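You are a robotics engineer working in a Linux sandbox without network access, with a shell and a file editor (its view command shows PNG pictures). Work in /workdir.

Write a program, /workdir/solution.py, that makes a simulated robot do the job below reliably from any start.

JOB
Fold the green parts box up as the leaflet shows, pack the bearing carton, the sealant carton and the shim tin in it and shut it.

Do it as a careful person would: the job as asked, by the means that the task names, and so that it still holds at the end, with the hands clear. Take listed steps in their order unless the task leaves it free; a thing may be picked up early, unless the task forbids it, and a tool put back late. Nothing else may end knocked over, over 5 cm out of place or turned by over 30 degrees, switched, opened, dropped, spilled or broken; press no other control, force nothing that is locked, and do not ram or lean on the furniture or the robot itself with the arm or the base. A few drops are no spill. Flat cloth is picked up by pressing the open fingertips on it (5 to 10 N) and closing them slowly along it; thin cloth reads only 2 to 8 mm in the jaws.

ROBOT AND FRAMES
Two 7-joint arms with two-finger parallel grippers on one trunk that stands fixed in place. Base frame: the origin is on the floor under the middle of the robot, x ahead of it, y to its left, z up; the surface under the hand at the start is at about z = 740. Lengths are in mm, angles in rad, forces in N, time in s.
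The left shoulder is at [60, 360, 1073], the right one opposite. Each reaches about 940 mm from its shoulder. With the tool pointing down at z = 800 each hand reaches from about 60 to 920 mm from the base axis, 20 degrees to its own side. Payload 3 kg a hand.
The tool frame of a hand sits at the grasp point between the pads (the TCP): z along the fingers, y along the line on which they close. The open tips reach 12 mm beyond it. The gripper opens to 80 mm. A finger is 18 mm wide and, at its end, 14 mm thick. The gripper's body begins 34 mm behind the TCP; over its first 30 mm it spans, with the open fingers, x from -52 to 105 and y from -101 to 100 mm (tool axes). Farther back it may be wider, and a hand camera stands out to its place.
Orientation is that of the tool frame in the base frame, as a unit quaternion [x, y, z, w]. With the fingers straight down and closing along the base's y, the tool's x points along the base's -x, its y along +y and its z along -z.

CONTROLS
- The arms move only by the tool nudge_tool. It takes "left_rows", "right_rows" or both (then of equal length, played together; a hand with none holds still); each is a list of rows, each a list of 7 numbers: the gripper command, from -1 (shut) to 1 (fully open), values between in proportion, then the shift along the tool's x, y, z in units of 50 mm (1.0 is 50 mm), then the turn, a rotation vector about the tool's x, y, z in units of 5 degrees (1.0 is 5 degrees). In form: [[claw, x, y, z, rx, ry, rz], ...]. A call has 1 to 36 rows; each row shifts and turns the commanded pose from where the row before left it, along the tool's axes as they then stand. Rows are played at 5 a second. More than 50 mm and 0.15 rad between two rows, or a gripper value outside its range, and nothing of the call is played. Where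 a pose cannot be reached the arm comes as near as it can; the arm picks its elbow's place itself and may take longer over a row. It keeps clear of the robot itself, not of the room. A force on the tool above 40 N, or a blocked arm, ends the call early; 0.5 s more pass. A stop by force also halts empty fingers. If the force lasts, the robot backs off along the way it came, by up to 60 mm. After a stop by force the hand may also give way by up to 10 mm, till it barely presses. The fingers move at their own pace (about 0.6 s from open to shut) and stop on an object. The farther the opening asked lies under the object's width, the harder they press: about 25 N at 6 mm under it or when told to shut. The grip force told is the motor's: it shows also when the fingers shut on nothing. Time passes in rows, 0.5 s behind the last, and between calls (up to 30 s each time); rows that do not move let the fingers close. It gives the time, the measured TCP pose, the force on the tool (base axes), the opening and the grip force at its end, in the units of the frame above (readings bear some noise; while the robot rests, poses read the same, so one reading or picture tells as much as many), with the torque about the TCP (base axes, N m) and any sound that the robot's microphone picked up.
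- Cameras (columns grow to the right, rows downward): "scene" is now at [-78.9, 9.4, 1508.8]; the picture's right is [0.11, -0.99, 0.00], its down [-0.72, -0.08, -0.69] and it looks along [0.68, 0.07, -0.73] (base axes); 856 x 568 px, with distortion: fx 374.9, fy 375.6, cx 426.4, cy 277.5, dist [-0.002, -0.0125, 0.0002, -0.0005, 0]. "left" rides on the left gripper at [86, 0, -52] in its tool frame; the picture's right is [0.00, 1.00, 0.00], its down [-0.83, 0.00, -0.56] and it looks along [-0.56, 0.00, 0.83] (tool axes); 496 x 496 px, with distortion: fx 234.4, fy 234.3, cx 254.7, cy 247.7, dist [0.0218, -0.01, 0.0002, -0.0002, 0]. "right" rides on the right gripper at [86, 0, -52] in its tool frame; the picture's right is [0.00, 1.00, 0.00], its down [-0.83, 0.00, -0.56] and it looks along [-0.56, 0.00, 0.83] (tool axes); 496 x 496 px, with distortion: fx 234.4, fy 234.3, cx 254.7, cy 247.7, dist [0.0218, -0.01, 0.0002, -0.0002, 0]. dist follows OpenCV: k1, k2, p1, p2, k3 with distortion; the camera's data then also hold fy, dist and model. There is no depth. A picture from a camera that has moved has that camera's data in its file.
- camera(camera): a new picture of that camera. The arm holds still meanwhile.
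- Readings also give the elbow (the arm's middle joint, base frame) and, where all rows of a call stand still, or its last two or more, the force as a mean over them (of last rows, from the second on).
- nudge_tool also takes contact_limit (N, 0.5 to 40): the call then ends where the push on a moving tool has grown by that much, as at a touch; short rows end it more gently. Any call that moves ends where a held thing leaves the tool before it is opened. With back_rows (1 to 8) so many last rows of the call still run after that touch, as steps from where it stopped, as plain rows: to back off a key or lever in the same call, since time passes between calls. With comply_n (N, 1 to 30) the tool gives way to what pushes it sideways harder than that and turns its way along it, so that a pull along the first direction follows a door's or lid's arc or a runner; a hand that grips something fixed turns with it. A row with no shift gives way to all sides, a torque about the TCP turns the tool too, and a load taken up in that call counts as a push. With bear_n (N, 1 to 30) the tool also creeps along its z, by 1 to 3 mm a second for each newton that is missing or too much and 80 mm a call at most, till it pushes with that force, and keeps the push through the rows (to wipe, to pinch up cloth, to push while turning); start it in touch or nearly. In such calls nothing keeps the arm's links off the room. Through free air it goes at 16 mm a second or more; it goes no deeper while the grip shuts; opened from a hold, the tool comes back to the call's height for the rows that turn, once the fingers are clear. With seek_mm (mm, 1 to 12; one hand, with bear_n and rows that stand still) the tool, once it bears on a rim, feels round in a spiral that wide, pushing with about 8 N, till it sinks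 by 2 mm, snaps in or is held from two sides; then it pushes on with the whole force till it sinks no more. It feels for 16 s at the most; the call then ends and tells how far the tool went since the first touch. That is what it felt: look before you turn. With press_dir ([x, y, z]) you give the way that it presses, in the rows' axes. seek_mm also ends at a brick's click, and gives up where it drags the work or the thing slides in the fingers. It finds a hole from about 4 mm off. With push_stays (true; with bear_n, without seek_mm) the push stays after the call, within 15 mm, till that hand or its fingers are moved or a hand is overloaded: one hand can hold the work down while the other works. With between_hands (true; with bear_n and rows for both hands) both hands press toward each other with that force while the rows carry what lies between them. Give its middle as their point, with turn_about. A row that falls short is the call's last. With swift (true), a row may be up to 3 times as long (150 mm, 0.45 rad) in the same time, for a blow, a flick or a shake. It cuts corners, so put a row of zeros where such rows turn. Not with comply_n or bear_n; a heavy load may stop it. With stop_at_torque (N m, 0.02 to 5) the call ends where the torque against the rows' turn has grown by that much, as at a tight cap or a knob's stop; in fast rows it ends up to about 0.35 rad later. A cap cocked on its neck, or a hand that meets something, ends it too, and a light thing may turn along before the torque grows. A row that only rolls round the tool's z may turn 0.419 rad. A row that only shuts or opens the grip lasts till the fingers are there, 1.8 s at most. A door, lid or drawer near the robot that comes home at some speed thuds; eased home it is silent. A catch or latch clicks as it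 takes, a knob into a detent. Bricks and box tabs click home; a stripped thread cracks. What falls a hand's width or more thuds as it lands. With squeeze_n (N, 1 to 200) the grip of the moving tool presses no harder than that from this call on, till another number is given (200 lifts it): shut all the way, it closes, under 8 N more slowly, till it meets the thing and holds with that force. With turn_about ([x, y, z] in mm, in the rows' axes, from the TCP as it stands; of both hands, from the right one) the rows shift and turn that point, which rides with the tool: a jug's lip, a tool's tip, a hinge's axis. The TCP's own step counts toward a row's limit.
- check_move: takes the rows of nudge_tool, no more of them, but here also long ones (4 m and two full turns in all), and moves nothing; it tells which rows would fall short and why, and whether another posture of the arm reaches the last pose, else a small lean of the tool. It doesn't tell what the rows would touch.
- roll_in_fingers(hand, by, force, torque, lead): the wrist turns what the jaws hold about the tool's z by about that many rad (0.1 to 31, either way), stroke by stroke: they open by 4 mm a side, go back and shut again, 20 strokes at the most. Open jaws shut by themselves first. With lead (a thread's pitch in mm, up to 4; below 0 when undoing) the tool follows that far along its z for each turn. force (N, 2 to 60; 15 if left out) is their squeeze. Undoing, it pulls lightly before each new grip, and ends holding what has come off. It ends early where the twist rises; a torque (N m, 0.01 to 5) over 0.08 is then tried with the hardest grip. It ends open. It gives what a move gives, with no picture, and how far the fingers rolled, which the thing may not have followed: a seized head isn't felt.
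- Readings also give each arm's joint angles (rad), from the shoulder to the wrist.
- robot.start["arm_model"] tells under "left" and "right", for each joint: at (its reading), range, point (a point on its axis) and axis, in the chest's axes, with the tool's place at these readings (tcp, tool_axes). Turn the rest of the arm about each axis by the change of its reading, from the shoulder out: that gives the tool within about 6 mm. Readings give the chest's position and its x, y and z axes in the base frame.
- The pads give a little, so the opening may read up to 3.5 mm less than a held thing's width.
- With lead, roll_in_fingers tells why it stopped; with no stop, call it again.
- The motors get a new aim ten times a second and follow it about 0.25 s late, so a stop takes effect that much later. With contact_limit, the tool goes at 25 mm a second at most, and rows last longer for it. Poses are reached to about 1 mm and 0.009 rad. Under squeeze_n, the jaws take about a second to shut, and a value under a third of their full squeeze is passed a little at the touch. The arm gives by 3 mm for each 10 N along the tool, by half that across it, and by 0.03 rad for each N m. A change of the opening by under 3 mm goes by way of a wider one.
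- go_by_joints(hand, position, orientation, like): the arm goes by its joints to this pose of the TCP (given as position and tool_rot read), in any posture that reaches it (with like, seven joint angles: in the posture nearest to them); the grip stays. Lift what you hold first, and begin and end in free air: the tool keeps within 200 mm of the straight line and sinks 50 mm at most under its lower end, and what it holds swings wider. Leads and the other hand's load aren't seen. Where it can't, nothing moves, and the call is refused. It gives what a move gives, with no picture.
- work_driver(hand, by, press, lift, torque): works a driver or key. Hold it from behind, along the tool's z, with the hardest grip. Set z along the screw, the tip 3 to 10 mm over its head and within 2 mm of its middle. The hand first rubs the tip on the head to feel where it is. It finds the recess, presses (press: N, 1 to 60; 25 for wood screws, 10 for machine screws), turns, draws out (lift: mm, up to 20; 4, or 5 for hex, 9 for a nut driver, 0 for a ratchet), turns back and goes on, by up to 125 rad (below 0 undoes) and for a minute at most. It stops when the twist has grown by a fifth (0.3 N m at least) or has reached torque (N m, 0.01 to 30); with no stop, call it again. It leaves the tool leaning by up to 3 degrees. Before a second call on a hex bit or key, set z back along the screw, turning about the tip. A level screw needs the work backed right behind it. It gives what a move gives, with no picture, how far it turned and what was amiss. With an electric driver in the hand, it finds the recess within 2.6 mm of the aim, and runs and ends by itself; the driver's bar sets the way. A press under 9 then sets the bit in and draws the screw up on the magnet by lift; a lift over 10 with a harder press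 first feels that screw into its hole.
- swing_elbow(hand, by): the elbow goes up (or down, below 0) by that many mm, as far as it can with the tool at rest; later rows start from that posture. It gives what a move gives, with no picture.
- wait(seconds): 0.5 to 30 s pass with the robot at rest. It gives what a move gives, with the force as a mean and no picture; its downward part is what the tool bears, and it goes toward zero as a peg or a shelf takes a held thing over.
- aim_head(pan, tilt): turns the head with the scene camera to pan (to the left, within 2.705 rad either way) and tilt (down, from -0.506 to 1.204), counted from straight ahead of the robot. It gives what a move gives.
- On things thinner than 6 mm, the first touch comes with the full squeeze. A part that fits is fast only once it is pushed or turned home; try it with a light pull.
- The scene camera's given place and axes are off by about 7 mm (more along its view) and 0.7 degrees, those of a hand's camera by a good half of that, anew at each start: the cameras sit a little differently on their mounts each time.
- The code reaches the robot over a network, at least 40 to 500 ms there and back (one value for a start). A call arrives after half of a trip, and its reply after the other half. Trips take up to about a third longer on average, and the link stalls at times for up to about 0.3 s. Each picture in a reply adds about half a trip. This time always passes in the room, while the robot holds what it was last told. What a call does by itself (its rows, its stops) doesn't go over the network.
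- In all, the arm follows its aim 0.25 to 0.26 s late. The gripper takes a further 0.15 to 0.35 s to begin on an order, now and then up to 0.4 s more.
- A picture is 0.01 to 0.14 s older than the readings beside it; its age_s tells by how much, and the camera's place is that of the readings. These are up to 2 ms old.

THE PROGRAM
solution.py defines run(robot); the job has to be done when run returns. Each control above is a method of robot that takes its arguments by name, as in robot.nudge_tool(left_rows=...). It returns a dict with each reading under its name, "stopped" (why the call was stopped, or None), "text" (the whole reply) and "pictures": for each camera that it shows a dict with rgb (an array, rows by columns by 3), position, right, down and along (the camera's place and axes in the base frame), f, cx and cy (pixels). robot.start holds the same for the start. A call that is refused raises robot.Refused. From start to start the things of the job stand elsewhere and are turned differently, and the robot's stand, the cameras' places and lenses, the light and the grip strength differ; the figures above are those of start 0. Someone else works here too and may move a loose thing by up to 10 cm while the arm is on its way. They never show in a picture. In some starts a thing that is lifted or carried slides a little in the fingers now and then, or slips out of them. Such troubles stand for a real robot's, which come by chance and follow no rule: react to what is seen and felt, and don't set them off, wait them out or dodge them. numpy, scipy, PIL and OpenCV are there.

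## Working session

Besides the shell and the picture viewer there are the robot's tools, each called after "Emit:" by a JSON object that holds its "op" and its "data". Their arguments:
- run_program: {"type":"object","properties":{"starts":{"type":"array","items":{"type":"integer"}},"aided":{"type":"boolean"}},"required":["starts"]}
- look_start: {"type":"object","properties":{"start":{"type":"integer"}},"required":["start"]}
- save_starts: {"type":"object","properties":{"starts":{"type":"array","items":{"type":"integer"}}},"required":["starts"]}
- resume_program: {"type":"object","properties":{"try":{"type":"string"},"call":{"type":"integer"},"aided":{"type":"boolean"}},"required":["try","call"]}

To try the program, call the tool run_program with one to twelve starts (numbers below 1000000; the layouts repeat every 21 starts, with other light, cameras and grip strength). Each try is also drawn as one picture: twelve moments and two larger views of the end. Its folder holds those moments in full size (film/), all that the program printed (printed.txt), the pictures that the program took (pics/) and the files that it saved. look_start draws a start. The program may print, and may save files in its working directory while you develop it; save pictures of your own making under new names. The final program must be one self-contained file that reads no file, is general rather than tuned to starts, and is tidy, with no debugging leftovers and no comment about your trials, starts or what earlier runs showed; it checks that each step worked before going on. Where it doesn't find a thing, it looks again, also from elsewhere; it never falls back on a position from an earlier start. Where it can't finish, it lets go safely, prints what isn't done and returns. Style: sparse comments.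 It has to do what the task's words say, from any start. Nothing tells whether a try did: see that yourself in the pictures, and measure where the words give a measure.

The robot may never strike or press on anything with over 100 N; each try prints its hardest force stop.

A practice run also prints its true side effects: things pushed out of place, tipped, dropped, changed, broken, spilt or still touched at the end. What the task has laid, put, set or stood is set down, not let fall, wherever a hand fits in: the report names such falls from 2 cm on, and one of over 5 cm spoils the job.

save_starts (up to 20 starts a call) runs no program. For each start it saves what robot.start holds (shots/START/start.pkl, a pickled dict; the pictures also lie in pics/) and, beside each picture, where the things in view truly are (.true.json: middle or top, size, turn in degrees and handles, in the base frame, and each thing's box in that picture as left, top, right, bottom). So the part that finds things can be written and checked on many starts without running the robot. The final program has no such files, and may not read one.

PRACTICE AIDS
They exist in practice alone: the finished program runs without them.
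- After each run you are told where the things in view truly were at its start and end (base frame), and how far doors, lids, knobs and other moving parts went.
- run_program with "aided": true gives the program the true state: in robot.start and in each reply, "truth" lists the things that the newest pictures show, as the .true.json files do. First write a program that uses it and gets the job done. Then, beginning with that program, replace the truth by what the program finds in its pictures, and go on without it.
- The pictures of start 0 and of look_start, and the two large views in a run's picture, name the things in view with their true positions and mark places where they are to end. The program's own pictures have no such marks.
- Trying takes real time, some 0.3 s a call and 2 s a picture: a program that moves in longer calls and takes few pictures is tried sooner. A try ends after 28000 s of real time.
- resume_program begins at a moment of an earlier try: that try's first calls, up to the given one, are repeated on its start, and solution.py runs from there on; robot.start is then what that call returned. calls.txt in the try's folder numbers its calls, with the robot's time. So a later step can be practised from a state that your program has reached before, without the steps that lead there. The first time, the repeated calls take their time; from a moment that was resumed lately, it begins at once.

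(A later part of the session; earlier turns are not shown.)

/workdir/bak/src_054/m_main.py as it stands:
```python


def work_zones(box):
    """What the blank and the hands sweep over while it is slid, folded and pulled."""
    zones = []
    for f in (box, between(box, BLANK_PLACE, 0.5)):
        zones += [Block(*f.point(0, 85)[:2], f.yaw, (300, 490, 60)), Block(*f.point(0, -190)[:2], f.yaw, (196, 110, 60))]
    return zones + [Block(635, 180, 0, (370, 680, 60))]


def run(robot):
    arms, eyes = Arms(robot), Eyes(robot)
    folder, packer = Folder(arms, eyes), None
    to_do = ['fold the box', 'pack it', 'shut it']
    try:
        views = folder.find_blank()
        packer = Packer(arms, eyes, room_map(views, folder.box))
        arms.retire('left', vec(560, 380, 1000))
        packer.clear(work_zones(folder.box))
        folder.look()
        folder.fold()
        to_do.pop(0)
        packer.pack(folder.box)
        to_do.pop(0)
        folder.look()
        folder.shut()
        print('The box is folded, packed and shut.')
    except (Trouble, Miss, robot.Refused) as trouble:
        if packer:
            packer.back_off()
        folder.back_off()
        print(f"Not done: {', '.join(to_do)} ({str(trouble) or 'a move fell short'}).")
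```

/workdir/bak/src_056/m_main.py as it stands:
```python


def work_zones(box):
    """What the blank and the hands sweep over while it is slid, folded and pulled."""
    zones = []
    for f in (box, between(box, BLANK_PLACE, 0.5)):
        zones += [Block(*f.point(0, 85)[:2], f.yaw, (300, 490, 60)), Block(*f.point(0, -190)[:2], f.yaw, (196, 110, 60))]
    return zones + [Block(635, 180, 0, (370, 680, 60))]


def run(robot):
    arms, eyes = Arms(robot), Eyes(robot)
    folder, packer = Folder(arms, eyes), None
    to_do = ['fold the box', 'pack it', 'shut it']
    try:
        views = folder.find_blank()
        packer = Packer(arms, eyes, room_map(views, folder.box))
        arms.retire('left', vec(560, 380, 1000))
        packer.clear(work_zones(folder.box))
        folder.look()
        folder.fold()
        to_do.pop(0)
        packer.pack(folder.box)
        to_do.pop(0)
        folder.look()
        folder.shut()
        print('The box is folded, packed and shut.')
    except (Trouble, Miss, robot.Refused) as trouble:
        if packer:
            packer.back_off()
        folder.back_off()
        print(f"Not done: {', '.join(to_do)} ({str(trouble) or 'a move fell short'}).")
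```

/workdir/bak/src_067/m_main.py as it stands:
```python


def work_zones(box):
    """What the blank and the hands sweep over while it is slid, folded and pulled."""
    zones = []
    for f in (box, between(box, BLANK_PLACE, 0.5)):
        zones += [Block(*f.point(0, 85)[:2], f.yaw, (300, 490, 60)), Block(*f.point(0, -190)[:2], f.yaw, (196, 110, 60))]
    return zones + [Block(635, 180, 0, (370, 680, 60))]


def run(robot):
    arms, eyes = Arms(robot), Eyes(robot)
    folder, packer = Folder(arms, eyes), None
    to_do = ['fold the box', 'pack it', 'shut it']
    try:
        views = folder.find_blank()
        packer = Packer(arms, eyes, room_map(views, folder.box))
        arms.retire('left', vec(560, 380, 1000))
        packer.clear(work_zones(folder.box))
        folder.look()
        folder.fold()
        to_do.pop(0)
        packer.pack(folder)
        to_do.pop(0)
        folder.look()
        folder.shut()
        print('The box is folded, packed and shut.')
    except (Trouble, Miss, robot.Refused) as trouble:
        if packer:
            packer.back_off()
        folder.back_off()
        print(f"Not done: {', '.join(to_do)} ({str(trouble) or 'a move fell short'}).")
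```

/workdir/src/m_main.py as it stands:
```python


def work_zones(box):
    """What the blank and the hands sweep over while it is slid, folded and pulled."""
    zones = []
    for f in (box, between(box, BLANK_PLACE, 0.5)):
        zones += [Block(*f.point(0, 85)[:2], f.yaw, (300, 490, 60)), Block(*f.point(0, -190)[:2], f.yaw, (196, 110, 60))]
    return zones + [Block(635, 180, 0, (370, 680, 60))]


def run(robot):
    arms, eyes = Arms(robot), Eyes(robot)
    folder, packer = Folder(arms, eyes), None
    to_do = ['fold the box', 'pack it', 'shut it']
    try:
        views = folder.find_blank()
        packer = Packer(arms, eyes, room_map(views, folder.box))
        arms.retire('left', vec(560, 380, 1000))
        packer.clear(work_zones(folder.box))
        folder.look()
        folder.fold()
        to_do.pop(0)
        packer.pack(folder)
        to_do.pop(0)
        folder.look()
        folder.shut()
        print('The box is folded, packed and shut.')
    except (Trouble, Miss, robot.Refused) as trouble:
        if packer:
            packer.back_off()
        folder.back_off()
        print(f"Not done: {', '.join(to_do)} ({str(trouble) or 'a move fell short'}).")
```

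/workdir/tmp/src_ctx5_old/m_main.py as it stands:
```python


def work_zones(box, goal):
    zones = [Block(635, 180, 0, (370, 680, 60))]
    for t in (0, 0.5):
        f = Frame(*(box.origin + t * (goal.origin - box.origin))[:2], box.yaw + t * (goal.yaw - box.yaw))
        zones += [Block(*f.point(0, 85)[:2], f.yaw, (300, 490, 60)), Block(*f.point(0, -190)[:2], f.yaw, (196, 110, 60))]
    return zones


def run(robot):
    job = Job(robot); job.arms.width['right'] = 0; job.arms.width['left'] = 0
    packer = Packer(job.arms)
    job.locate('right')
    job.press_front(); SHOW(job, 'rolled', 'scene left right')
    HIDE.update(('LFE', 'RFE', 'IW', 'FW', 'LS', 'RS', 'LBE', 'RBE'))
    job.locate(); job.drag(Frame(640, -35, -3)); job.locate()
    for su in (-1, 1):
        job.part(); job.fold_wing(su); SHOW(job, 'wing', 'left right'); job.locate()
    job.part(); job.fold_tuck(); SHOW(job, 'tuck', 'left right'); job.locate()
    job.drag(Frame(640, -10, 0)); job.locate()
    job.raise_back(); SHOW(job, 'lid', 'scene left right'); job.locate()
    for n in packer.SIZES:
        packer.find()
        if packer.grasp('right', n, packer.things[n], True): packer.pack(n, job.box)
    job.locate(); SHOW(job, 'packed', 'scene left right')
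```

```bash
cd /workdir; ls; wc -l src/*.py; cat build.sh; ls runs/067_start66 runs/067_start66/pics; cat runs/067_start66/printed.txt; cat runs/067_start66/calls.txt
```

```text
__pycache__
bak
build.sh
pics
runs
shots
solution.py
src
start0
tmp
  244 src/a_core.py
  306 src/b_see.py
  493 src/c_fold.py
  341 src/d_pack.py
   32 src/m_main.py
  149 src/z_dbg.py
 1565 total
cd /workdir; cat src/a_core.py src/b_see.py src/c_fold.py src/d_pack.py src/m_main.py $([ "$1" = final ] || echo src/z_dbg.py) > solution.py; python3 -m py_compile solution.py
runs/067_start66:
calls.txt
film
film.png
pics
printed.txt
solution.py

runs/067_start66/pics:
000_left.json
000_left.png
000_right.json
000_right.png
000_scene.json
000_scene.png
001_scene.json
001_scene.png
002_left.json
002_left.png
003_right.json
003_right.png
005_left.json
005_left.png
006_right.json
006_right.png
009_left.json
009_left.png
010_right.json
010_right.png
012_left.json
012_left.png
013_right.json
013_right.png
018_right.json
018_right.png
020_right.json
020_right.png
023_right.json
023_right.png
025_right.json
025_right.png
028_right.json
028_right.png
029_scene.json
029_scene.png
Not done: fold the box, pack it, shut it (the bearing carton lies where it cannot be moved).
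1 0.3 s camera
2 0.7 s camera
3 1.1 s camera
4 4.3 s nudge_tool
5 4.5 s camera
6 4.9 s camera
7 8.5 s nudge_tool
8 8.8 s camera
9 9.1 s camera
10 12.3 s nudge_tool
11 12.5 s camera
12 12.9 s camera
13 19.4 s nudge_tool
14 24.7 s nudge_tool
15 25.0 s camera
16 27.1 s nudge_tool
17 27.3 s camera
18 30.2 s nudge_tool
19 30.5 s camera
20 33.0 s nudge_tool
21 33.2 s camera
22 36.3 s nudge_tool
23 36.6 s camera
24 48.7 s camera
25 63.0 s nudge_tool
26 64.0 s nudge_tool
```

```bash
cd /workdir; cat src/d_pack.py
```

```text
class Block(Frame):
    """An upright block on the table: a thing to pack, or something to keep clear of."""

    def __init__(self, x, y, yaw, size, floor=0):
        super().__init__(x, y, yaw)
        self.size, self.floor = vec(*size), floor

    def gap(self, points):
        out = np.abs(self.local(points) - [0, 0, self.floor + self.size[2] / 2]) - self.size / 2
        return (np.linalg.norm(np.maximum(out, 0), axis=1) + np.minimum(out[:, :2].max(axis=1), 0) * (out[:, 2] < 0)).min()

    def rim(self):
        t = np.linspace(-0.5, 0.5, 9)
        return self.origin + self.R.apply(np.array([(a, b, 0.3) for a in t for b in t if max(abs(a), abs(b)) == 0.5]) * self.size)


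class Disc(Block):
    def gap(self, points):
        p = self.local(points)
        out = np.stack([np.hypot(p[:, 0], p[:, 1]) - self.size[0] / 2, p[:, 2] - self.floor - self.size[2]], axis=1)
        return (np.linalg.norm(np.maximum(out, 0), axis=1) + np.minimum(out.max(axis=1), 0)).min()

    def rim(self):
        return self.origin + np.array([(cosd(a), sind(a), 0.6) for a in range(0, 360, 15)]) * self.size / 2


def thing_at(name, x, y, yaw, floor=0):
    return (Disc if name == 'shim tin' else Block)(x, y, yaw, THINGS[name][0], floor)


@cache
def hand_hull(width):
    fingers = [(x, s * (width / 2 + y), z) for x in (-9, 9) for s in (-1, 1) for y, z in ((0, TIP), (14, TIP), (14, -7), (26, -25))]
    body = [(x, y, -34) for x in (-20, 20) for y in np.linspace(-102, 102, 21)] + [(x, y, -34) for x in (-10, 0, 10) for y in (-102, 102)]
    mounts = [(x, y, -46) for x in (-55, -35, 50, 72, 105) for y in (-15, 15)]
    wrist = [(r * cosd(a), r * sind(a), z) for r, z in ((50, -100), (60, -150)) for a in range(0, 360, 30)]
    jaws = [(0, y, TIP) for y in np.linspace(-width / 2, width / 2, 15)]
    return np.array(fingers + body + mounts + wrist + jaws, float)


def in_reach(hand, p, R, spare=4):
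    """Whether the arm is long enough for this pose and the wrist has the travel for it."""
    axis = R.apply(UP)
    d = np.append(SHOULDER[hand], 1073) - (p - 207 * axis)
    along = d @ axis
    yaw, lean = yaw_and_lean(hand, R)
    roll = wrap(yaw - np.degrees(np.arctan2(-d[1], -d[0])) - (45 if hand == 'right' else -45))
    cramped = np.linalg.norm(lean) > 23 and np.linalg.norm(p[:2] - SHOULDER[hand]) < 690
    return np.hypot(along, np.linalg.norm(d - along * axis) - 88) < 719 - spare and abs(roll) < 154 and not cramped


class Packer:
    """Finds and moves the three things."""
    BERTHS = {'bearing carton': (-29, 31), 'sealant carton': (40, 1), 'shim tin': (-29, -35)}
    STANDS = {'bearing carton': (624, -240, 0), 'sealant carton': (708, -228, 90), 'shim tin': (792, -240, 0)}
    TIP_HEIGHT = 8

    def __init__(self, arms, eyes, room):
        self.arms, self.eyes, self.room = arms, eyes, room
        self.things, self.fixed, self.tray, self.held = {}, [], None, None
        self.margin, self.mishap = 3, False

    def in_tray(self, p):
        return self.tray is not None and np.abs(self.tray.local(p)[:2]).max() < 88

    def sight(self, view, name, least=0.72):
        score, x, y, _, yaw = find_thing(view, name)
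        floor = 3 * self.in_tray(vec(x, y, TABLE))
        if floor:
            score, x, y, _, yaw = find_thing(view, name, floor)
        if score > least:
            self.things[name] = thing_at(name, x, y, yaw, floor)
        return score > least

    def survey(self, views, name):
        score, x, y, floor, yaw = survey_thing(views, name)
        ground = 3 * self.in_tray(vec(x, y, TABLE))
        if score > 0.6:
            self.things[name] = thing_at(name, x, y, yaw, floor if floor > ground + 6 else ground)
        return score > 0.6

    def perched(self):
        """The things that lean on the tray or lie on another."""
        return [name for name, thing in self.things.items() if thing.floor > 3]

    def find(self):
        """Look for all three things, from one place after another."""
        missing = list(THINGS)
        spots = [(640, -140, 1000), (500, -130, 1000), (750, -140, 1000), (560, -260, 1020)]
        if self.tray:
            spots.insert(1, self.tray.point(15, -60, 230))
        else:
            spots.insert(3, (700, 20, 1000))
        views = []
        for spot in spots:
            self.arms.retire('right', vec(*spot))
            views += self.eyes.views('right')
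            missing = [name for name in missing if not self.sight(views[-1], name)]
            if not (missing or self.mishap) and all(t.gap(self.things[name].rim()) > 2 for name in THINGS for t in self.others(name)):
                return
        missing = [name for name in THINGS if not self.survey(views, name) and name in missing]
        views += self.eyes.views('scene')
        for name in missing:
            covered = name in self.things and any(self.things[n].gap(self.things[name].rim()) < 25 for n in self.perched() if n != name)
            if not covered and not any(self.sight(view, name, least) for least in (0.62, 0.52) for view in views):
                raise Trouble(f'the {name} was not found')

    def clear_of(self, name, hull):
        cell = np.clip((hull[:, :2] - BENCH[0, 0, :2]) / 4, 0, vec(*self.room.shape) - 1).astype(int)
        return self.room[cell[:, 0], cell[:, 1]].min() > 16 and all(t.gap(hull) > self.margin for t in self.others(name))

    def others(self, name):
        return [t for n, t in self.things.items() if n != name] + self.fixed

    def grasp(self, hand, name, thing, upright=False):
        """The best grasp (position, orientation, opening), or None. Far things are taken with the hand leant back."""
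        length, width, _ = thing.size
        step = 15 if name == 'shim tin' else 90 if length == width else 180
        slack = 6 if name == 'shim tin' else length / 2 - 14
        home = inward(hand, thing.origin)[:2]
        stances = [(0, 0, 0)] if upright else list(product((0, 10, 20, 28, 35, 40, 45, 48), (0, 5, 9), (0, slack / 2, slack)))
        spares = (24, 12, 8) if thing.floor else (24, 12)
        rises = (0, 4, 8) if thing.floor > 3 else (0, 4) if thing.floor else (0,)
        options = []
        for yaw, twist in product(thing.yaw + np.arange(0, 360, step), (0, -10, 10, -18, 18) if step == 90 and not upright else (0,)):
            yaw += twist
            x, y = vec(cosd(yaw), sind(yaw)), vec(-sind(yaw), cosd(yaw))
            x, y = x * np.sign(x @ home), y * np.sign(y @ home)
            for (lean, side, off), spare, rise in product(stances, spares[:1] if twist else spares, rises):
                cost = lean + 4 * (side + abs(twist)) + off / 3 + (24 - spare) * 2 + 8 * rise + abs(wrap(yaw - YAW_MID[hand])) / 30
                options.append((cost, yaw, lean * x + side * y, np.append(off * x, thing.floor + rise), width + spare))
        for _, yaw, lean, off, opening in sorted(options, key=lambda o: o[0]):
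            R = attitude(yaw, lean)
            p = thing.origin + off + UP * (4 + tip_drop(R, opening) if lean.any() else TIP + self.TIP_HEIGHT)
            if in_reach(hand, p, R):
                hull = p + R.apply(hand_hull(opening))
                if hull[:, 2].min() > TABLE + 3.5 and self.clear_of(name, hull):
                    return p, R, opening

    def holds(self, hand, name):
        return THINGS[name][0][1] - 13 < self.arms.opening(hand) < THINGS[name][0][1] + 4

    def take(self, hand, name, upright=False):
        """Take the thing after a close look at it; the hand's pose, or None if it has moved or slipped."""
        arms, self.mishap = self.arms, True
        for attempt in range(2):
            thought = self.things[name]
            grasp = self.grasp(hand, name, thought, upright)
            if not grasp:
                return None
            arms.fly({hand: (grasp[0] + 65 * UP, grasp[1], 80)})
            if name in self.perched():
                break
            if not self.sight(self.eyes.views(hand)[0], name, 0.6):
                # Glare may hide the colours, so it is looked at from farther back as well.
                arms.shift(hand, 70 * UP + 60 * inward(hand, grasp[0]), free=True)
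                if not self.sight(self.eyes.views(hand)[0], name, 0.6):
                    return None
            if np.linalg.norm(self.things[name].origin - thought.origin) < 15:
                break
        else:
            return None
        grasp = self.grasp(hand, name, self.things[name], upright)
        if not grasp:
            return None
        p, R, opening = grasp
        arms.fly({hand: (p + (65 if self.things[name].floor else 24) * UP, R, opening)}, 70)
        if not arms.go(hand, p, step=4, contact_limit=6):
            # A thing that leans on the tray stops the palm early, but may lie between the pads all the same.
            self.margin = min(self.margin + 2, 7)
            arms.shift(hand, 1.5 * UP)
        if arms.aim[hand][0][2] < p[2] + 30:
            arms.grip(hand, 0)
            if self.holds(hand, name):
                self.held, self.margin = (hand, name), 3
                return np.append(p[:2], arms.aim[hand][0][2]), R
            if abs(arms.opening(hand) - THINGS[name][0][2]) < 4:
                self.lay_flat(hand)
        self.release(hand, max(opening, arms.width[hand]))

    def lay_flat(self, hand):
        """Tip over the thing that stands on its edge between the fingers, toward free room."""
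        p, R = self.arms.aim[hand]
        way, room = R.apply([0, 1, 0]), self.tray.origin if self.in_tray(p) else vec(700, -230, TABLE)
        self.arms.grip(hand, 70)
        self.arms.shift(hand, 50 * way * np.sign(way @ (room - p)), step=4, contact_limit=6)

    def release(self, hand, opening):
        self.held = None
        self.arms.grip(hand, opening)
        self.arms.shift(hand, 75 * UP, free=True)

    def bring(self, hand, name, legs):
        """Carry the held thing leg by leg and set it down under the last pose, unless it is lost on the way."""
        arms = self.arms
        for leg in legs:
            for _ in range(2):
                if arms.play({hand: leg}, step=20, free=True, carrying=True) or not self.holds(hand, name):
                    break
            if not self.holds(hand, name):
                return self.release(hand, 70)
        arms.touch(hand, -(18 + self.things[name].floor) * UP, 2.5)
        self.release(hand, THINGS[name][0][1] + 9)
        self.mishap = name in self.perched()

    def astray(self, name, x, y, yaw):
        """How far this is from the thing's own stand beside the work."""
        x0, y0, yaw0 = self.STANDS[name]
        return np.hypot(x - x0, y - y0) + abs(wrap(yaw - yaw0, 0, 180 if name == 'sealant carton' else 90)) / 2 * (name != 'shim tin')

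    def stand(self, hand, name, grasp, zones):
        """Where to put a thing out of the zones, or at least in easy reach: (cost, the thing there, the hand's pose) or None."""
        thing, others = self.things[name], self.others(name)
        span = 180 if name == 'sealant carton' else 90
        spins = {0} if name == 'shim tin' else {wrap(-thing.yaw, 0, span), wrap(90 - thing.yaw, 0, span), 0}
        options = sorted((self.astray(name, x, y, thing.yaw + spin), x, y, spin) for x, y, spin in product(range(612, 850, 12), range(-264, 100, 12), spins))
        for avoided, room in ((zones, 30), (zones, 16), (zones[:1], 25)):
            for cost, x, y, spin in options:
                to = thing_at(name, x, y, thing.yaw + spin)
                rim = to.rim()
                if rim[:, 0].min() < 590 or rim[:, 1].min() < -296 or any(z.gap(rim) < 8 for z in avoided) or any(t.gap(rim) < room for t in others):
                    continue
                p, R = to.point(*thing.local(grasp[0])), turn(UP, spin) * grasp[1]
                if in_reach(hand, p, R) and self.clear_of(name, p + R.apply(hand_hull(thing.size[1] + 9))) and self.grasp('right', name, to, True):
                    return cost, to, (p, R)

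    def awkward(self, names, zones=()):
        """Those of the things that lie in the zones or where the right hand can't take them upright."""
        return [n for n in names if any(z.gap(self.things[n].rim()) < 0 for z in zones) or not self.grasp('right', n, self.things[n], True)]

    def next_move(self, pending, zones, depth):
        """(hand, name) for the first of so many moves after which nothing is pending, or None."""
        names, moves = pending(), []
        for name in names if len(names) == depth else THINGS if len(names) < depth else ():
            thing = self.things[name]
            for hand in () if self.in_tray(thing.origin) else HANDS[::-1]:
                grasp = self.grasp(hand, name, thing)
                stand = grasp and self.stand(hand, name, grasp, zones)
                in_the_way = any(n == name or thing.gap(self.things[n].rim()) < 25 for n in names)
                if stand and (in_the_way or stand[0] + 15 < self.astray(name, *thing.origin[:2], thing.yaw)):
                    moves.append((stand[0], name, hand, stand[1]))
                    break
        for _, name, hand, to in sorted(moves):
            thing, self.things[name] = self.things[name], to
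            works = not pending() or self.next_move(pending, zones, depth - 1)
            self.things[name] = thing
            if works:
                return hand, name

    def make_way(self, pending, zones):
        arms = self.arms
        move = next(filter(None, (self.next_move(pending, zones, depth) for depth in range(1, 6))), None)
        if not move:
            raise Trouble(f'the {pending()[0]} lies where it cannot be moved')
        hand, name = move
        if hand == 'left':
            arms.retire('right', vec(520, -330, 1000))
        grasp = self.take(hand, name)
        if grasp:
            p, R = (self.stand(hand, name, grasp, zones) or [grasp])[-1]
            path = arms.flight(hand, p + 14 * UP, R, 0, grasp[0][2] - TABLE - TIP + 30)
            self.bring(hand, name, [path[:1], path[1:-1], path[-1:]])
        if hand == 'left':
            arms.retire('left', vec(520, 330, 1000))

    def clear(self, zones):
        """Make room for folding; the first zone is the blank itself."""
        for _ in range(12):
            self.find()
            if not (self.perched() or self.awkward(THINGS, zones)):
                return
            try:
                self.make_way(self.perched if self.perched() else lambda: self.awkward(THINGS, zones), zones)
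            except Miss:
                self.back_off()
        raise Trouble('no room could be made for folding')

    def back_off(self):
        if self.held:
            hand, name = self.held
            self.arms.touch(hand, (TABLE + TIP + 3 - self.arms.aim[hand][0][2]) * UP, 2.5)
            self.release(hand, THINGS[name][0][1] + 12)

    def packed(self, name):
        return np.abs(self.tray.local(self.things[name].rim())[:, :2]).max() < 92

    def berth(self, name):
        """The hand's pose for setting the thing down in the tray, at its own place or the nearest free one."""
        inside = [t for n, t in self.things.items() if n != name and self.in_tray(t.origin)]
        places = sorted(product(range(-68, 69, 3), repeat=2), key=lambda q: np.hypot(*(vec(*q) - self.BERTHS[name])))
        for limit, yaw, (u, v) in product((76, 82), (90, 0), places):
            p, R = self.tray.point(u, v, 3 + TIP + self.TIP_HEIGHT), self.tray.tool(yaw)
            rim, fingers = thing_at(name, *p[:2], self.tray.yaw + yaw, 3).rim(), p + R.apply(hand_hull(THINGS[name][0][1] + 9)[:16])
            if np.abs(self.tray.local(rim)[:, :2]).max() < limit and np.abs(self.tray.local(fingers)[:, :2]).max() < 89:
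                if all(t.gap(np.concatenate([rim, fingers])) > 2 for t in inside):
                    return p, R
        raise Trouble(f'there is no room left for the {name}')

    def put_in(self, name):
        p, R = self.berth(name)
        grasp = self.take('right', name, True)
        if not grasp:
            return
        (start, Q), (u, v, _), half = grasp, self.tray.local(p), THINGS[name][0][0] / 2
        here, inside = self.tray.local(start), min(v, half - 70)

        def at(v, height):
            return self.tray.point(u, v, here[2] + height), R
        # The thing is carried high only to pass the front wall.
        legs = [[(start + (28 if here[1] < -175 and half < 40 else 69) * UP, Q)], [at(inside, 69), at(inside, 35), at(v, 35), at(v, 17)]]
        if not self.in_tray(start):
            legs.insert(1, [at(-112 - half, 69)])
        self.bring('right', name, legs)

    def pack(self, folder):
        walls = [(0, -93, 186, 10), (0, 96, 186, 10), (-97, 0, 10, 190), (97, 0, 10, 190)]
        set_down = set()
        for _ in range(14):
            if self.mishap:
                folder.look()
            box = self.tray = folder.box
            self.fixed = [Block(*box.point(u, v)[:2], box.yaw, (du, dv, 58 if v < 0 else 54)) for u, v, du, dv in walls]
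            self.arms.retire('left', vec(520, 380, 1020))
            self.find()
            # A thing that has slipped into the tray is taken up again and set down, where the fingers fit.
            names = [n for n in THINGS if not self.packed(n) or not (n in set_down or self.awkward([n]))]
            if not names:
                return
            name = min(names, key=lambda n: (n not in self.perched(), bool(self.awkward([n])), not self.packed(n)))
            try:
                if not self.awkward([name]):
                    self.put_in(name)
                    if not self.mishap:
                        set_down.add(name)
                else:
                    self.make_way(lambda: self.awkward([name]), [Block(*box.point(0, 130)[:2], box.yaw, (250, 510, 60))])
            except Miss:
                self.back_off()
        raise Trouble(f'the {name} could not be packed')
```

```bash
cd /workdir; cat src/a_core.py src/m_main.py
```

```text
import re
from contextlib import suppress
from functools import cache
from itertools import product

import cv2
import numpy as np
from scipy.ndimage import map_coordinates
from scipy.optimize import least_squares
from scipy.spatial import ConvexHull
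from scipy.spatial.transform import Rotation as Rot

TABLE = 740.0
TIP = 12.5
HANDS = ('left', 'right')
SHOULDER = {'left': np.array([60.0, 360.0]), 'right': np.array([60.0, -360.0])}
YAW_MID = {'left': -65.0, 'right': 65.0}
DOWN = Rot.from_quat([0, 1, 0, 0])
UP = np.array([0.0, 0.0, 1.0])


class Trouble(Exception):
    """The job can't go on."""


class Miss(Exception):
    """This go at a step has failed; it may be tried again."""


def vec(*a):
    return np.array(a, float)


def turn(axis, deg):
    return Rot.from_rotvec(np.radians(deg) * np.asarray(axis, float))


def wrap(deg, mid=0.0, span=360.0):
    return (deg - mid + span / 2) % span - span / 2 + mid


def cosd(deg):
    return np.cos(np.radians(deg))


def sind(deg):
    return np.sin(np.radians(deg))


def inward(hand, p):
    way = np.append(SHOULDER[hand] - p[:2], 0)
    return way / np.linalg.norm(way)


def drawn_in(hand, p, radius=760):
    return p + inward(hand, p) * max(np.linalg.norm(p[:2] - SHOULDER[hand]) - radius, 0)


def attitude(yaw, lean=(0, 0)):
    """Fingers down, turned by yaw, with the wrist leant toward the level vector lean (degrees)."""
    return turn((-lean[1], lean[0], 0), 1) * turn(UP, yaw) * DOWN


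def yaw_and_lean(hand, R):
    back = -R.apply(UP)
    side = np.hypot(back[0], back[1])
    lean = back[:2] / max(side, 1e-9) * np.degrees(np.arctan2(side, back[2]))
    x = (attitude(0, lean) * DOWN.inv()).inv().apply(-R.apply([1, 0, 0]))
    return wrap(np.degrees(np.arctan2(x[1], x[0])), YAW_MID[hand]), lean


def tip_drop(R, width=0):
    """How far the lowest corner of the fingers lies under the TCP."""
    return max(-R.apply([x, y, TIP])[2] for x in (-9, 9) for y in (-width / 2 - 14, width / 2 + 14))


class Frame:
    """Level frame on the table. For the box: u across, v toward the lid, origin under the floor's middle."""

    def __init__(self, x, y, yaw):
        self.origin = vec(x, y, TABLE)
        self.yaw = yaw
        self.R = turn(UP, yaw)

    def point(self, u, v, z=0):
        return self.origin + self.R.apply([u, v, z])

    def way(self, u, v, z=0):
        return self.R.apply([u, v, z])

    def local(self, p):
        return self.R.inv().apply(p - self.origin)

    def tool(self, yaw, lean_u=0, lean_v=0):
        return self.R * attitude(yaw, (lean_u, lean_v))


class Arms:
    """Moves the hands through poses given in the base frame."""

    def __init__(self, robot):
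        self.robot = robot
        self.reply = robot.start
        self.width = {h: float(np.clip(self.opening(h), 0, 80)) for h in HANDS}
        self.aim = {h: self.pose(h) for h in HANDS}
        self.readings = {h: 1 for h in HANDS}
        self.clicks = 0

    def note(self, reply):
        self.reply = reply
        self.clicks += (reply.get('heard') or '').count('click')

    def pose(self, hand):
        return vec(*self.reply[hand + '_position']), Rot.from_quat(self.reply[hand + '_tool_rot'])

    def force(self, hand):
        return vec(*self.reply.get(hand + '_mean force', self.reply[hand + '_force']))

    def opening(self, hand):
        return self.reply[hand + '_grip_width']

    def plan(self, paths, step):
        """Cut the paths into equally many short steps (position, orientation, opening)."""
        trail = {h: [(*self.aim[h], self.width[h])] for h in paths}
        for goals in zip(*paths.values()):
            legs = [(h, p - trail[h][-1][0], (trail[h][-1][1].inv() * R).as_rotvec(), w) for h, (p, R, *w) in zip(paths, goals)]
            n = int(np.ceil(max(max(1, np.linalg.norm(d) / step - 1e-6, np.linalg.norm(spin) / 0.14) for _, d, spin, _ in legs)))
            for h, d, spin, w in legs:
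                p0, R0, w0 = trail[h][-1]
                trail[h] += [(p0 + d * i / n, R0 * Rot.from_rotvec(spin * i / n), w[0] if w else w0) for i in range(1, n + 1)]
        return trail

    def play(self, paths, step=40, press=None, free=False, carrying=False, **options):
        """paths: for each hand equally many (position, orientation[, opening]). True if all was played."""
        trail = self.plan(paths, step)
        first = next(iter(paths))
        if press is not None:
            options['press_dir'] = self.aim[first][1].inv().apply(press).tolist()
        for i in range(0, len(trail[first]) - 1, 36):
            parts = {h: trail[h][i:i + 37] for h in paths}
            rows = {h + '_rows': [[float(x) for x in (w / 40 - 1, *R0.inv().apply(p - p0) / 50, *np.degrees((R0.inv() * R).as_rotvec()) / 5)]
                                  for (p0, R0, _), (p, R, w) in zip(part, part[1:])] for h, part in parts.items()}
            self.note(self.robot.nudge_tool(**rows, **options))
            text = self.reply['text']
            cut = bool(self.reply['stopped']) or 'out of reach' in text
            for h, part in parts.items():
                self.aim[h], self.width[h] = part[-1][:2], part[-1][2]
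                if cut and 'as much as was asked' not in text:
                    self.aim[h], self.readings[h] = self.pose(h), 0
                elif cut or 'bear_n' in options:
                    self.aim[h], self.readings[h] = (self.pose(h)[0], self.aim[h][1]), 0
                elif free and np.linalg.norm(self.force(h)) < 2.5:
                    self.resync(h)
            row = not carrying and re.search(r'stopped in row (\d+).{0,20}the held thing left', text)
            if row and i + int(row[1]) < len(trail[first]) - 1:
                return self.play({h: trail[h][i + int(row[1]) + 1:] for h in paths}, 49, press, free, **options)
            if cut:
                return bool(row)
        return True

    def resync(self, hand):
        """In free air the readings scatter about the commanded pose, so their mean is taken for it."""
        self.readings[hand] = min(self.readings[hand] + 1, 4)
        (p, R), (p1, R1), k = self.aim[hand], self.pose(hand), 1 / self.readings[hand]
        self.aim[hand] = (p + k * (p1 - p), R * Rot.from_rotvec(k * (R.inv() * R1).as_rotvec()))

    def rides_high(self, hand, tolerance):
        """Whether the resting hand stands above its aim. If so, its next move makes up for that."""
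        p, R = self.aim[hand]
        high = self.pose(hand)[0][2] - p[2]
        if high > tolerance:
            self.aim[hand] = (p + 0.8 * high * UP, R)
        return high > tolerance

    def must(self, paths, **options):
        if not self.play(paths, **options):
            raise Miss

    def go(self, hand, p, R=None, width=None, **options):
        R = self.aim[hand][1] if R is None else R
        return self.play({hand: [(p, R, self.width[hand] if width is None else width)]}, **options)

    def shift(self, hand, d, **options):
        return self.go(hand, self.aim[hand][0] + d, **options)

    def stay(self, hand, rows=3, width=None, **options):
        return self.play({hand: [(*self.aim[hand], self.width[hand] if width is None else width)] * rows}, **options)

    def grip(self, hand, width, squeeze=200):
        """Set the fingers and wait till they stand still."""
        for _ in range(6):
            before = self.opening(hand)
            self.stay(hand, 4, width, squeeze_n=squeeze)
            now = self.opening(hand)
            if abs(now - width) < 1.5 or abs(now - before) < 0.5:
                break
        return now

    def wait(self, seconds):
        self.note(self.robot.wait(seconds=seconds))

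    def flight(self, hand, p, R, width, over):
        p0, R0 = self.aim[hand]
        a, b = (vec(q[0], q[1], max(q[2], TABLE + TIP + over)) for q in (p0, p))
        (yaw0, lean0), (yaw1, lean1) = yaw_and_lean(hand, R0), yaw_and_lean(hand, R)
        path = [(a, R0, self.width[hand])]
        for t in (1 / 3, 2 / 3, 1):
            path.append((a + t * (b - a), attitude(yaw0 + t * (yaw1 - yaw0), lean0 + t * (lean1 - lean0)), width))
        return path + [(p, R, width)]

    def fly(self, goals, over=95, slack=4, step=48):
        """Up, across and down to the goals (position, orientation, opening) of one hand or both."""
        off = np.inf
        for attempt in range(3):
            if off < 15:
                for h in goals:
                    self.aim[h], self.readings[h] = (self.pose(h)[0], self.aim[h][1]), 1
            self.play({h: [goal] if off < 15 else self.flight(h, *goal, over) for h, goal in goals.items()}, step, free=True)
            if self.reply['stopped'] and 'force' in self.reply['stopped']:
                break
            off = max(np.linalg.norm(self.pose(h)[0] - goal[0]) for h, goal in goals.items())
            if off < slack + attempt:
                return
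        raise Miss

    def retire(self, hand, p):
        """Take the open hand to a place high over the bench, by its joints if the wrist has wound up."""
        if abs(self.reply[hand + '_joint angles'][4]) < 1.5:
            with suppress(Miss):
                return self.fly({hand: (p, attitude(0), 80)}, 180, 40)
        self.shift(hand, max(TABLE + 200 - self.aim[hand][0][2], 5) * UP, width=80)
        with suppress(self.robot.Refused):
            self.note(self.robot.go_by_joints(hand=hand, position=p.tolist(), orientation=[0, 1, 0, 0], like=[0, 0.3, 0, 1.9, 0, 1, 0]))
        self.aim[hand], self.readings[hand] = self.pose(hand), 1

    def touch(self, hand, d, force=3):
        """Creep along d; True if something was met."""
        return not self.shift(hand, d, step=1.5, contact_limit=force)

    def lean_on(self, hand, force):
        """Press down harder, to about this force. The arm gives outward under load, so it is drawn in as well."""
        f = self.force(hand)
        more = max(force - f[2], 0)
        self.shift(hand, np.append(f[:2] / 5, -more / 2.1) + 0.1 * more * inward(hand, self.aim[hand][0]), step=1)


def work_zones(box):
    """What the blank and the hands sweep over while it is slid, folded and pulled."""
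    zones = []
    for f in (box, between(box, BLANK_PLACE, 0.5)):
        zones += [Block(*f.point(0, 85)[:2], f.yaw, (300, 490, 60)), Block(*f.point(0, -190)[:2], f.yaw, (196, 110, 60))]
    return zones + [Block(635, 180, 0, (370, 680, 60))]


def run(robot):
    arms, eyes = Arms(robot), Eyes(robot)
    folder, packer = Folder(arms, eyes), None
    to_do = ['fold the box', 'pack it', 'shut it']
    try:
        views = folder.find_blank()
        packer = Packer(arms, eyes, room_map(views, folder.box))
        arms.retire('left', vec(560, 380, 1000))
        packer.clear(work_zones(folder.box))
        folder.look()
        folder.fold()
        to_do.pop(0)
        packer.pack(folder)
        to_do.pop(0)
        folder.look()
        folder.shut()
        print('The box is folded, packed and shut.')
    except (Trouble, Miss, robot.Refused) as trouble:
        if packer:
            packer.back_off()
        folder.back_off()
        print(f"Not done: {', '.join(to_do)} ({str(trouble) or 'a move fell short'}).")
```

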